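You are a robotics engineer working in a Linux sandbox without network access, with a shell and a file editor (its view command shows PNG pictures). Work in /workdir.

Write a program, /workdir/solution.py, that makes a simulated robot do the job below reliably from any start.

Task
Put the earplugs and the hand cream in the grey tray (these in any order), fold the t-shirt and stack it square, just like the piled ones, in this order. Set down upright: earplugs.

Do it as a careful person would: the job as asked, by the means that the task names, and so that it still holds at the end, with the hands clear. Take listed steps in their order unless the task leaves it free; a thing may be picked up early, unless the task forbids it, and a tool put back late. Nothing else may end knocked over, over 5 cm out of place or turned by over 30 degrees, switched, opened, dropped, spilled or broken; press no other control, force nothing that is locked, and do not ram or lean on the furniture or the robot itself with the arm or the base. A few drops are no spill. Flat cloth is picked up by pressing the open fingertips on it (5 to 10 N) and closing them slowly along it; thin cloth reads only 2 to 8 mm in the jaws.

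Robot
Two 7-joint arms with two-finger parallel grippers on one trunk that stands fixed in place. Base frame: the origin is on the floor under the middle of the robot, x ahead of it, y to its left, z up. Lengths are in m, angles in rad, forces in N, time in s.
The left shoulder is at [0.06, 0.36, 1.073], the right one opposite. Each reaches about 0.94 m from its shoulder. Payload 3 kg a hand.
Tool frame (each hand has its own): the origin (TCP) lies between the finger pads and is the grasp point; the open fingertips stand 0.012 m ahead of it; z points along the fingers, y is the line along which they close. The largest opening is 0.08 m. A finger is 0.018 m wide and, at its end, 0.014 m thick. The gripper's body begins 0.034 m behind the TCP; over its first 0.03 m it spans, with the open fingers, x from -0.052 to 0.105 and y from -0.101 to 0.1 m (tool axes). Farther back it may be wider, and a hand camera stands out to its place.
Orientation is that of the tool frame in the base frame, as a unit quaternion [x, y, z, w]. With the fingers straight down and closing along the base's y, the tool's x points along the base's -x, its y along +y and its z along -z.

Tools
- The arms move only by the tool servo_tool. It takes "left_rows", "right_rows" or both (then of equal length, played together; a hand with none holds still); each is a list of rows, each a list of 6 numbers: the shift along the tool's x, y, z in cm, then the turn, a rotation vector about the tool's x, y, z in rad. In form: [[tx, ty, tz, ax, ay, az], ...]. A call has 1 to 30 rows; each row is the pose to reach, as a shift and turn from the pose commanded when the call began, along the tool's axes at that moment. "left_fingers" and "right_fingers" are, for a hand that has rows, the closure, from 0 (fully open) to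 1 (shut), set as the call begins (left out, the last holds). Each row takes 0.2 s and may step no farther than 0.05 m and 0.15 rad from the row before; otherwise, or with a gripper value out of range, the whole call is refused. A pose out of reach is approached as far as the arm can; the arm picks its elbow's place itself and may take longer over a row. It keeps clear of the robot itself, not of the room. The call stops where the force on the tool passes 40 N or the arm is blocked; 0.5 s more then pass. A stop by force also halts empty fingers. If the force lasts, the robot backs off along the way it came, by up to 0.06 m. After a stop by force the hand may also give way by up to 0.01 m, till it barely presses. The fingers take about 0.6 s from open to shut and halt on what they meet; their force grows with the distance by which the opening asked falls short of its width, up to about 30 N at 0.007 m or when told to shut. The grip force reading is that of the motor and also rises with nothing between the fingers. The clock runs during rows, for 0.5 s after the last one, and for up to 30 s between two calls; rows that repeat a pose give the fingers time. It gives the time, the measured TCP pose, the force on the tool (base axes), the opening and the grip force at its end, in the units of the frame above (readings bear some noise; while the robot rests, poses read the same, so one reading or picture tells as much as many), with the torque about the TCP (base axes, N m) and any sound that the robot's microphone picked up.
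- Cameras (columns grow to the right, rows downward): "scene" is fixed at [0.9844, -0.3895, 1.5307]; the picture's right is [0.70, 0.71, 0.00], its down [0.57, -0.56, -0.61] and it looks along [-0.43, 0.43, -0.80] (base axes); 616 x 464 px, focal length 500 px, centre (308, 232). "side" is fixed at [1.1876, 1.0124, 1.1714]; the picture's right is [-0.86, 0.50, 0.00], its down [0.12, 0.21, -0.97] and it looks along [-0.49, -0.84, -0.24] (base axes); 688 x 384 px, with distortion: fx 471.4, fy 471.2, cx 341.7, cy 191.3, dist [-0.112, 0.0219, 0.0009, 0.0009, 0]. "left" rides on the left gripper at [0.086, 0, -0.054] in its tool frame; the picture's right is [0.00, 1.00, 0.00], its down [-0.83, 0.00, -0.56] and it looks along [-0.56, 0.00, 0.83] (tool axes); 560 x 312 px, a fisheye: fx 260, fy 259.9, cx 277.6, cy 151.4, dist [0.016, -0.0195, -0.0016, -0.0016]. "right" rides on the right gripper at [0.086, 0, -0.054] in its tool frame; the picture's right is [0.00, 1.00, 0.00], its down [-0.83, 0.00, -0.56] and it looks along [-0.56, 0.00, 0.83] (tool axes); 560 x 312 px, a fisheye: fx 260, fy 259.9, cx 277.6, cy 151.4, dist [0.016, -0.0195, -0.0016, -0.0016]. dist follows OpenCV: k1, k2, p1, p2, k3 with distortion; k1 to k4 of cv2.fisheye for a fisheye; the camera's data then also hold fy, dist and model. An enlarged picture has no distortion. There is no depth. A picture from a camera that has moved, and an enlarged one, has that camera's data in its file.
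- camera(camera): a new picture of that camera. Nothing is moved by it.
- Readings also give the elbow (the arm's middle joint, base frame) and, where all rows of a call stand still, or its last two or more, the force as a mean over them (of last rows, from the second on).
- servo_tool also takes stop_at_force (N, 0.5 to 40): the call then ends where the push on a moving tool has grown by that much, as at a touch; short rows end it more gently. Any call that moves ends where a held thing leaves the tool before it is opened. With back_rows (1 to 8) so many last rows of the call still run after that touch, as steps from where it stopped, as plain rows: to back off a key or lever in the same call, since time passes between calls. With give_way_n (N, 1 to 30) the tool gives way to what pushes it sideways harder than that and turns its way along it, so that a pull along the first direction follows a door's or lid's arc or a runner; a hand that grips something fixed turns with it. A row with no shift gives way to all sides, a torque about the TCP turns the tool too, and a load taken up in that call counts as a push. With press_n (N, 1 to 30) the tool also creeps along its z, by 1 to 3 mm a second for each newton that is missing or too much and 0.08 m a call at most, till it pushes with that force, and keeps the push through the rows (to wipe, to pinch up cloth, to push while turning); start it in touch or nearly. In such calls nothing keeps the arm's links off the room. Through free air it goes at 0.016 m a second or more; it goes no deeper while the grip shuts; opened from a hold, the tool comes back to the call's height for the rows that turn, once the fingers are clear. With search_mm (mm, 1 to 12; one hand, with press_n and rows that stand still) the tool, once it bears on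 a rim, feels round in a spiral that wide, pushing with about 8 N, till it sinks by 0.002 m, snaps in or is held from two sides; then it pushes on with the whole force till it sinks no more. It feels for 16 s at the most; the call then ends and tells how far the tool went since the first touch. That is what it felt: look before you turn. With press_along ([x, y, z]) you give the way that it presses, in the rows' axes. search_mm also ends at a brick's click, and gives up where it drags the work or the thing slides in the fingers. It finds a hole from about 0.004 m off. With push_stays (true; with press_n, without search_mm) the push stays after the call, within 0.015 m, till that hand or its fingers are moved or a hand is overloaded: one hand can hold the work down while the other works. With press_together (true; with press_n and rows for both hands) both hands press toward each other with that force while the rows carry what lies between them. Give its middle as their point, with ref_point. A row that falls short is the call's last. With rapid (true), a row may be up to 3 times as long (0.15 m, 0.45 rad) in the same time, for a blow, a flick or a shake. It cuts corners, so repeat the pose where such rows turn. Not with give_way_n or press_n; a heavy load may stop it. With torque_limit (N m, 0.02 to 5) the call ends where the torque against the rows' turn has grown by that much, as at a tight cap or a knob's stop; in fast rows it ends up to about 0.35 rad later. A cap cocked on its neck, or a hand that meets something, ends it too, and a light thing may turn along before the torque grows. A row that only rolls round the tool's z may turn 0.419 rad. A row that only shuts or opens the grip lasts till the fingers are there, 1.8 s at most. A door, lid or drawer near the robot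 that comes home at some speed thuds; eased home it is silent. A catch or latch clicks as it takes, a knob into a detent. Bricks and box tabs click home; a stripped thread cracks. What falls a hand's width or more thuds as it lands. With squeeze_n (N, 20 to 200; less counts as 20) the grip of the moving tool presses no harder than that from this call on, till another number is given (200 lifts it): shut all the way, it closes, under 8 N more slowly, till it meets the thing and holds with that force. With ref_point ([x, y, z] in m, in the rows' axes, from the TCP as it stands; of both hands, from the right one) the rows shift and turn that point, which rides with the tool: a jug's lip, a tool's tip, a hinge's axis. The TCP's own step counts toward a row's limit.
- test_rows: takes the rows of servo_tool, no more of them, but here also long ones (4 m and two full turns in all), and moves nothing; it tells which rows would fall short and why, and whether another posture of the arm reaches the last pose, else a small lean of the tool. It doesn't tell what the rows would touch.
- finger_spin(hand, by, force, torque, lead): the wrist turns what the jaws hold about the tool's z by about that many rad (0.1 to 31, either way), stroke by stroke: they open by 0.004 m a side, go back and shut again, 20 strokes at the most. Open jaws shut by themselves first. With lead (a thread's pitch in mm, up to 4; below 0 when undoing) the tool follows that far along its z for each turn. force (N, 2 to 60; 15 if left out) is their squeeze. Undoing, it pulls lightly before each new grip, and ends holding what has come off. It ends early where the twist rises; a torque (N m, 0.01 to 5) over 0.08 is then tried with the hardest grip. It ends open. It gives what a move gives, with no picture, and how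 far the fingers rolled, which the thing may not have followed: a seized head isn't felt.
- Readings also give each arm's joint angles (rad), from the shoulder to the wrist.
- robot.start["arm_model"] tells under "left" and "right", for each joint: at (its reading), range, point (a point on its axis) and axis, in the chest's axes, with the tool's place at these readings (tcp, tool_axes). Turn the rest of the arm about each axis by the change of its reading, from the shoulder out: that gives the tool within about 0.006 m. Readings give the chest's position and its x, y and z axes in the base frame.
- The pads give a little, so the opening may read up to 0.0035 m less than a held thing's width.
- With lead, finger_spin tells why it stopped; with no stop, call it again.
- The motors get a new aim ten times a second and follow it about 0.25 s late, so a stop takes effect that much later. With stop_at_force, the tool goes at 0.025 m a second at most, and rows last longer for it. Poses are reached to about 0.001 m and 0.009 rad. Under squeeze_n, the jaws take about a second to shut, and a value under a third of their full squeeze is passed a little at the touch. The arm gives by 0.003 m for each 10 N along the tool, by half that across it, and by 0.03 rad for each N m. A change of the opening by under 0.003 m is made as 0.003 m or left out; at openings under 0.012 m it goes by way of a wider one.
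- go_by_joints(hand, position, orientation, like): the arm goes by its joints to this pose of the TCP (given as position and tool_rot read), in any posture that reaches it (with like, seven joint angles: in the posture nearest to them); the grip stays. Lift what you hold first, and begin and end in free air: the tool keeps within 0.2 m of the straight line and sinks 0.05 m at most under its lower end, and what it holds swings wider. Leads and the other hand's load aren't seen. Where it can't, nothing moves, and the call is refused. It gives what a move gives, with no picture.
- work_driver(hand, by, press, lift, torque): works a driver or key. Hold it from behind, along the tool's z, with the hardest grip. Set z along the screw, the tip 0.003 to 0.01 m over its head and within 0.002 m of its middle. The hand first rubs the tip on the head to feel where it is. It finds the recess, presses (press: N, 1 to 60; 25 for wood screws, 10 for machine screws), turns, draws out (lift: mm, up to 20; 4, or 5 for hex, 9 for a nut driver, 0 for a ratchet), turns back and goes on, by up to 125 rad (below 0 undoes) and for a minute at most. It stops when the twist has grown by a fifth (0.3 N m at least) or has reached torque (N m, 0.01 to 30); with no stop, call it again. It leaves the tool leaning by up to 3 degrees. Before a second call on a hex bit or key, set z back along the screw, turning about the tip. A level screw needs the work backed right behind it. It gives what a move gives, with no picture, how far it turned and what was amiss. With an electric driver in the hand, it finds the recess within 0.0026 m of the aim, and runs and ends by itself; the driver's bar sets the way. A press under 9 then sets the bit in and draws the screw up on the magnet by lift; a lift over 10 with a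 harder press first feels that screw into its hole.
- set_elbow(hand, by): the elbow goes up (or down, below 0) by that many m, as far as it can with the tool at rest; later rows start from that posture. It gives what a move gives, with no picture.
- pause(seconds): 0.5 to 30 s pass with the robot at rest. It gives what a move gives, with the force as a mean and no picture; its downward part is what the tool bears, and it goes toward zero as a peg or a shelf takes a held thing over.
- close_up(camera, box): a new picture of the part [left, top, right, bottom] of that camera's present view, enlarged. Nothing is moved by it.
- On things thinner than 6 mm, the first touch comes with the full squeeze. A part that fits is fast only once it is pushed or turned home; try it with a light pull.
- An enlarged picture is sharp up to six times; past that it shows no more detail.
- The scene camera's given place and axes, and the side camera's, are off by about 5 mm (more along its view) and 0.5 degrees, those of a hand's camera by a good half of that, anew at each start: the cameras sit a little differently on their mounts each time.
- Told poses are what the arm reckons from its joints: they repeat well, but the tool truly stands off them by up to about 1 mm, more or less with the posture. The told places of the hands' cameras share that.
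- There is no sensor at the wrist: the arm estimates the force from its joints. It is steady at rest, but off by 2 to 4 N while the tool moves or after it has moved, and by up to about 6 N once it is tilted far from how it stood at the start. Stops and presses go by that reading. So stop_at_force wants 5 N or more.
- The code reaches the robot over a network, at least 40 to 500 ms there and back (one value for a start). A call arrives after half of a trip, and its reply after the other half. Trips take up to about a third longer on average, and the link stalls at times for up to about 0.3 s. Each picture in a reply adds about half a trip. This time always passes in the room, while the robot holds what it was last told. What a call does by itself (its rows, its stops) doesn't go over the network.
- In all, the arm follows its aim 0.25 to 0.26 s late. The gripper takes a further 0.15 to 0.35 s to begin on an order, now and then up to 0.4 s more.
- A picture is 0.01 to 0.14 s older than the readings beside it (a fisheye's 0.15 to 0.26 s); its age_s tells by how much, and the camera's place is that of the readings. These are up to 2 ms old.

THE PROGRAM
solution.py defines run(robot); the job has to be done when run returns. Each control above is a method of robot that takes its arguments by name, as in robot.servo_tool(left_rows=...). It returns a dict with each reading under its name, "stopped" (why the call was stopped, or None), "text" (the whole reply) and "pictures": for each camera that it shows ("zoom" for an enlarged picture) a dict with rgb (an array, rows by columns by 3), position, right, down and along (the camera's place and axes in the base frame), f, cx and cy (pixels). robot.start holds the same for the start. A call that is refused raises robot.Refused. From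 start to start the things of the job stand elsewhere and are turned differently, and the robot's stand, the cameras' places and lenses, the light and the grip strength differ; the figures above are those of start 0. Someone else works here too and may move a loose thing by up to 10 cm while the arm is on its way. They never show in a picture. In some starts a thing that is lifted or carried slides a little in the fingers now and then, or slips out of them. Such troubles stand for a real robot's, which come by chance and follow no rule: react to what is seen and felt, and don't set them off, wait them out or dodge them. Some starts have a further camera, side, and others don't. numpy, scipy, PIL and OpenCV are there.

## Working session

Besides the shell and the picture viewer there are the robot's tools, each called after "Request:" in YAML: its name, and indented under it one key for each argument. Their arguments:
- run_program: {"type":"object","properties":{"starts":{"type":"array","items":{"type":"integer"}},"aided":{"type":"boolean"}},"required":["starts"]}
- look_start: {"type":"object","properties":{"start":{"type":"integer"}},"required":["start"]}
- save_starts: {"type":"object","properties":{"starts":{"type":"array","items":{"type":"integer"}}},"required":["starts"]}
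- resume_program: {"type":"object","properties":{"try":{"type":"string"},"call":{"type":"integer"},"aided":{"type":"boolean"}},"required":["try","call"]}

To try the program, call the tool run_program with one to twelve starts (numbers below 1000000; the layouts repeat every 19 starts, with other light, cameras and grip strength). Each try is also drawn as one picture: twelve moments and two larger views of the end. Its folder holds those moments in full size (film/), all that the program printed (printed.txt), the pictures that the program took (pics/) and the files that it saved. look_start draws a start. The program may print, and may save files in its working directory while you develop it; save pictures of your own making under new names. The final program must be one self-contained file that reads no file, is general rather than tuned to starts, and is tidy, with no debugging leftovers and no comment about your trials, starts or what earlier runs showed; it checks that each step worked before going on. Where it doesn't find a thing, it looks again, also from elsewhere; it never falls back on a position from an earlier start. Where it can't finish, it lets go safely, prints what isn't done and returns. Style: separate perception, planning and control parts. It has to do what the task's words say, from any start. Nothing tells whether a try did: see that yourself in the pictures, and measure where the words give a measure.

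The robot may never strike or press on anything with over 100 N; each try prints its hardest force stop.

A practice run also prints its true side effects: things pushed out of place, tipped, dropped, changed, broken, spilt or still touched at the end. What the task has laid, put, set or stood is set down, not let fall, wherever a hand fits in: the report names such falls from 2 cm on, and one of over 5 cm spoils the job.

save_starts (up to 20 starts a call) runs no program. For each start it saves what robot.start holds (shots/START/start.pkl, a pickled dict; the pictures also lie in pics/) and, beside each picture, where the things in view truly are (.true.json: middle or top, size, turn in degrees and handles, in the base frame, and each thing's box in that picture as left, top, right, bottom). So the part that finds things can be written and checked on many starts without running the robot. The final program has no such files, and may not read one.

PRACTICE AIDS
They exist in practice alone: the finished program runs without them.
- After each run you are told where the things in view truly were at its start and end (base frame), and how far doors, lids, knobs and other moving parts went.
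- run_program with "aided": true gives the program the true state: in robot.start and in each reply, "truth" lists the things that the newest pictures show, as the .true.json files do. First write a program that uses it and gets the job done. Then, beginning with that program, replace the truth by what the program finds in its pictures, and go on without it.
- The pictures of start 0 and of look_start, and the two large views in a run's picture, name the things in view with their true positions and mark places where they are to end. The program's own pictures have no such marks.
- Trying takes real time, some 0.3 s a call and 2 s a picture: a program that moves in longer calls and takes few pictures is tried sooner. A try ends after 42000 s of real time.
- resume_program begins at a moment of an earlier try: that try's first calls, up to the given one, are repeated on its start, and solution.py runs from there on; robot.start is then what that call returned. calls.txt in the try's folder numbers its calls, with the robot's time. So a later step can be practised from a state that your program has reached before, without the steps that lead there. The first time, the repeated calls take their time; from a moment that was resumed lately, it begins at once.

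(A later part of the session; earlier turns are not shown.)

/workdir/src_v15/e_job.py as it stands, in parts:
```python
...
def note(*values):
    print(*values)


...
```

View /workdir/v/o.png

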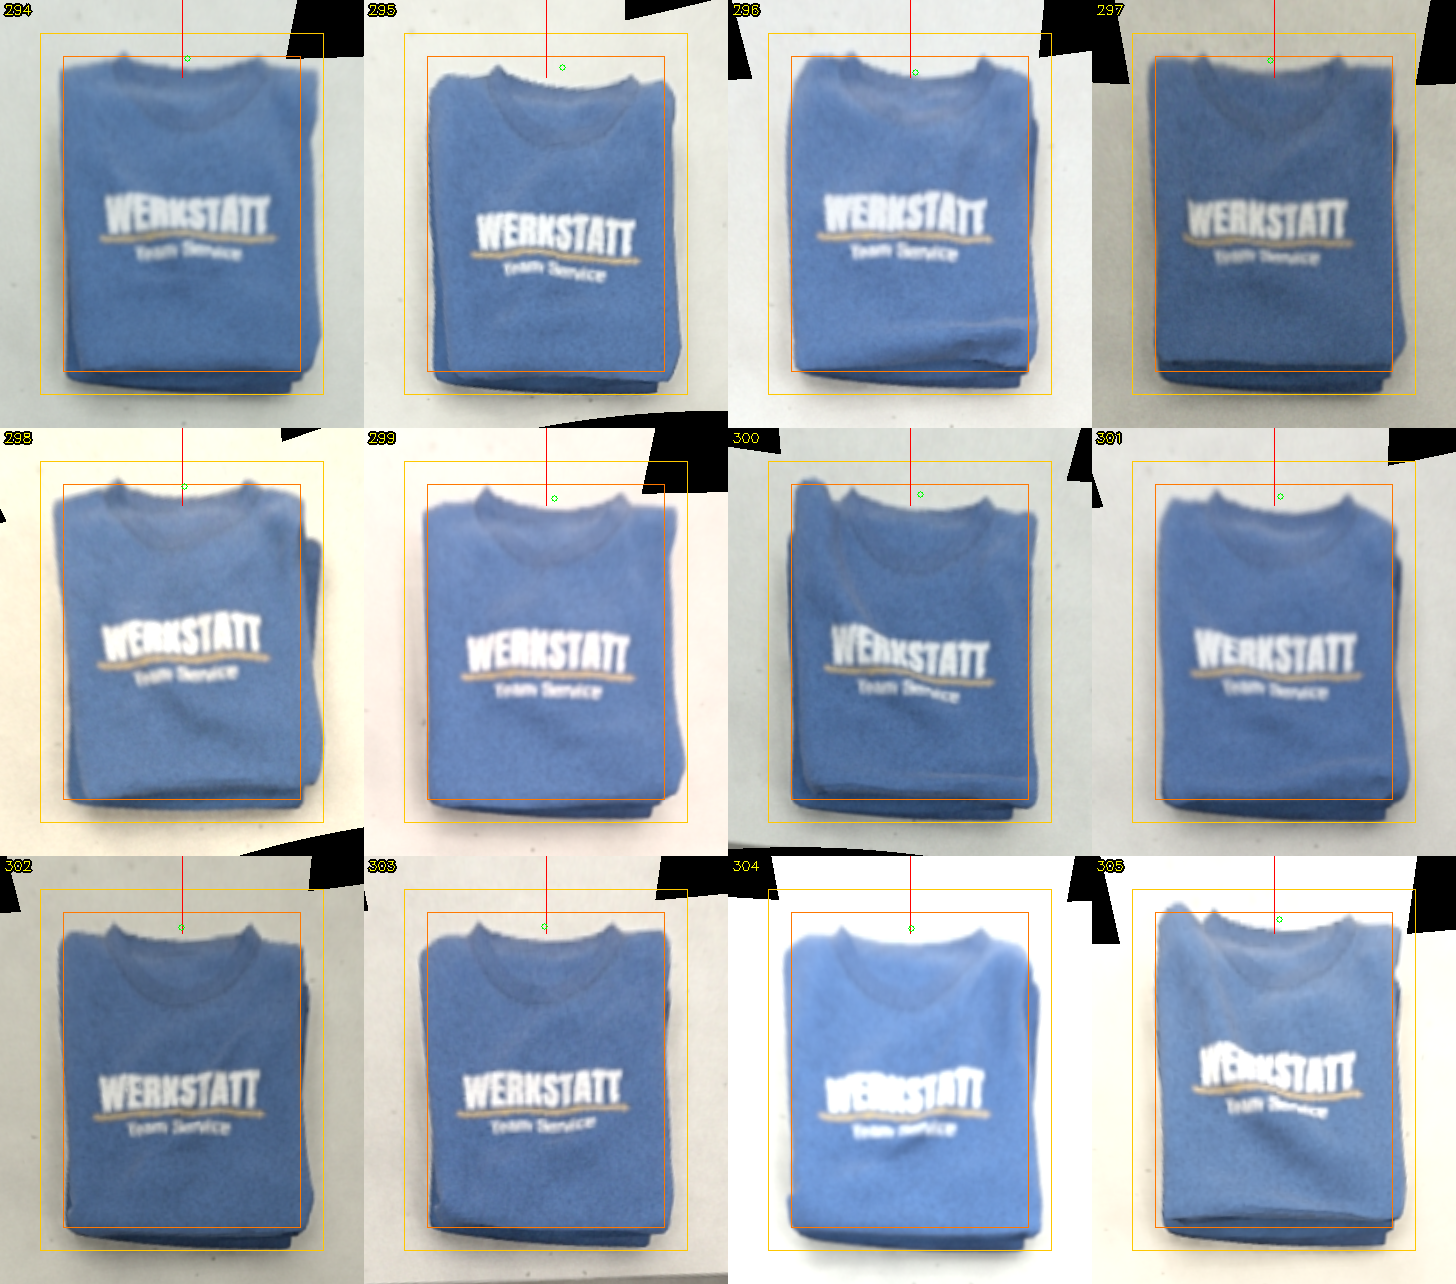

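```bash
cd /workdir; cmp solution.py runs/108_start305/solution.py && cmp solution.py solution_v15.py && echo same; grep -c "note(\|truth\|open(\|LOG" solution.py; python3 - <<'EOF'
import cv2,glob,numpy as np
ims=[]
for s in range(294,306):
    i=cv2.imread(sorted(glob.glob(f'/workdir/runs/108_start{s}/pics/*_left.png'))[-1]); f=i.astype(float)
    m=((f[...,1]>1.35*f[...,2])&(f[...,1]>1.2*f[...,0])&(f[...,1]>50)).astype(np.uint8); m=cv2.morphologyEx(m,cv2.MORPH_OPEN,np.ones((5,5),np.uint8))
    v,u=np.median(np.argwhere(m),0).astype(int)
    c=cv2.resize(cv2.getRectSubPix(i,(140,130),(float(u),float(v+8))),None,fx=1.8,fy=1.8,interpolation=cv2.INTER_CUBIC)
    cv2.putText(c,str(s),(4,14),0,0.5,(0,0,255),1); ims.append(c)
cv2.imwrite('/workdir/v/m.png',np.vstack([np.hstack(ims[:6]),np.hstack(ims[6:])]))
EOF
```

```text
same
0
```

View /workdir/v/m.png

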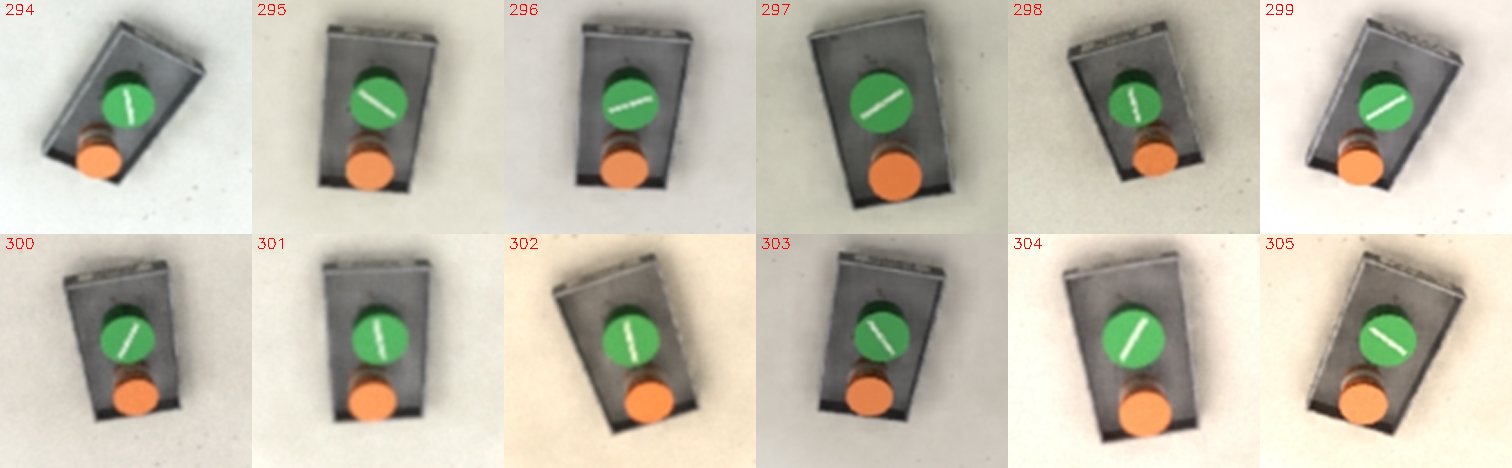

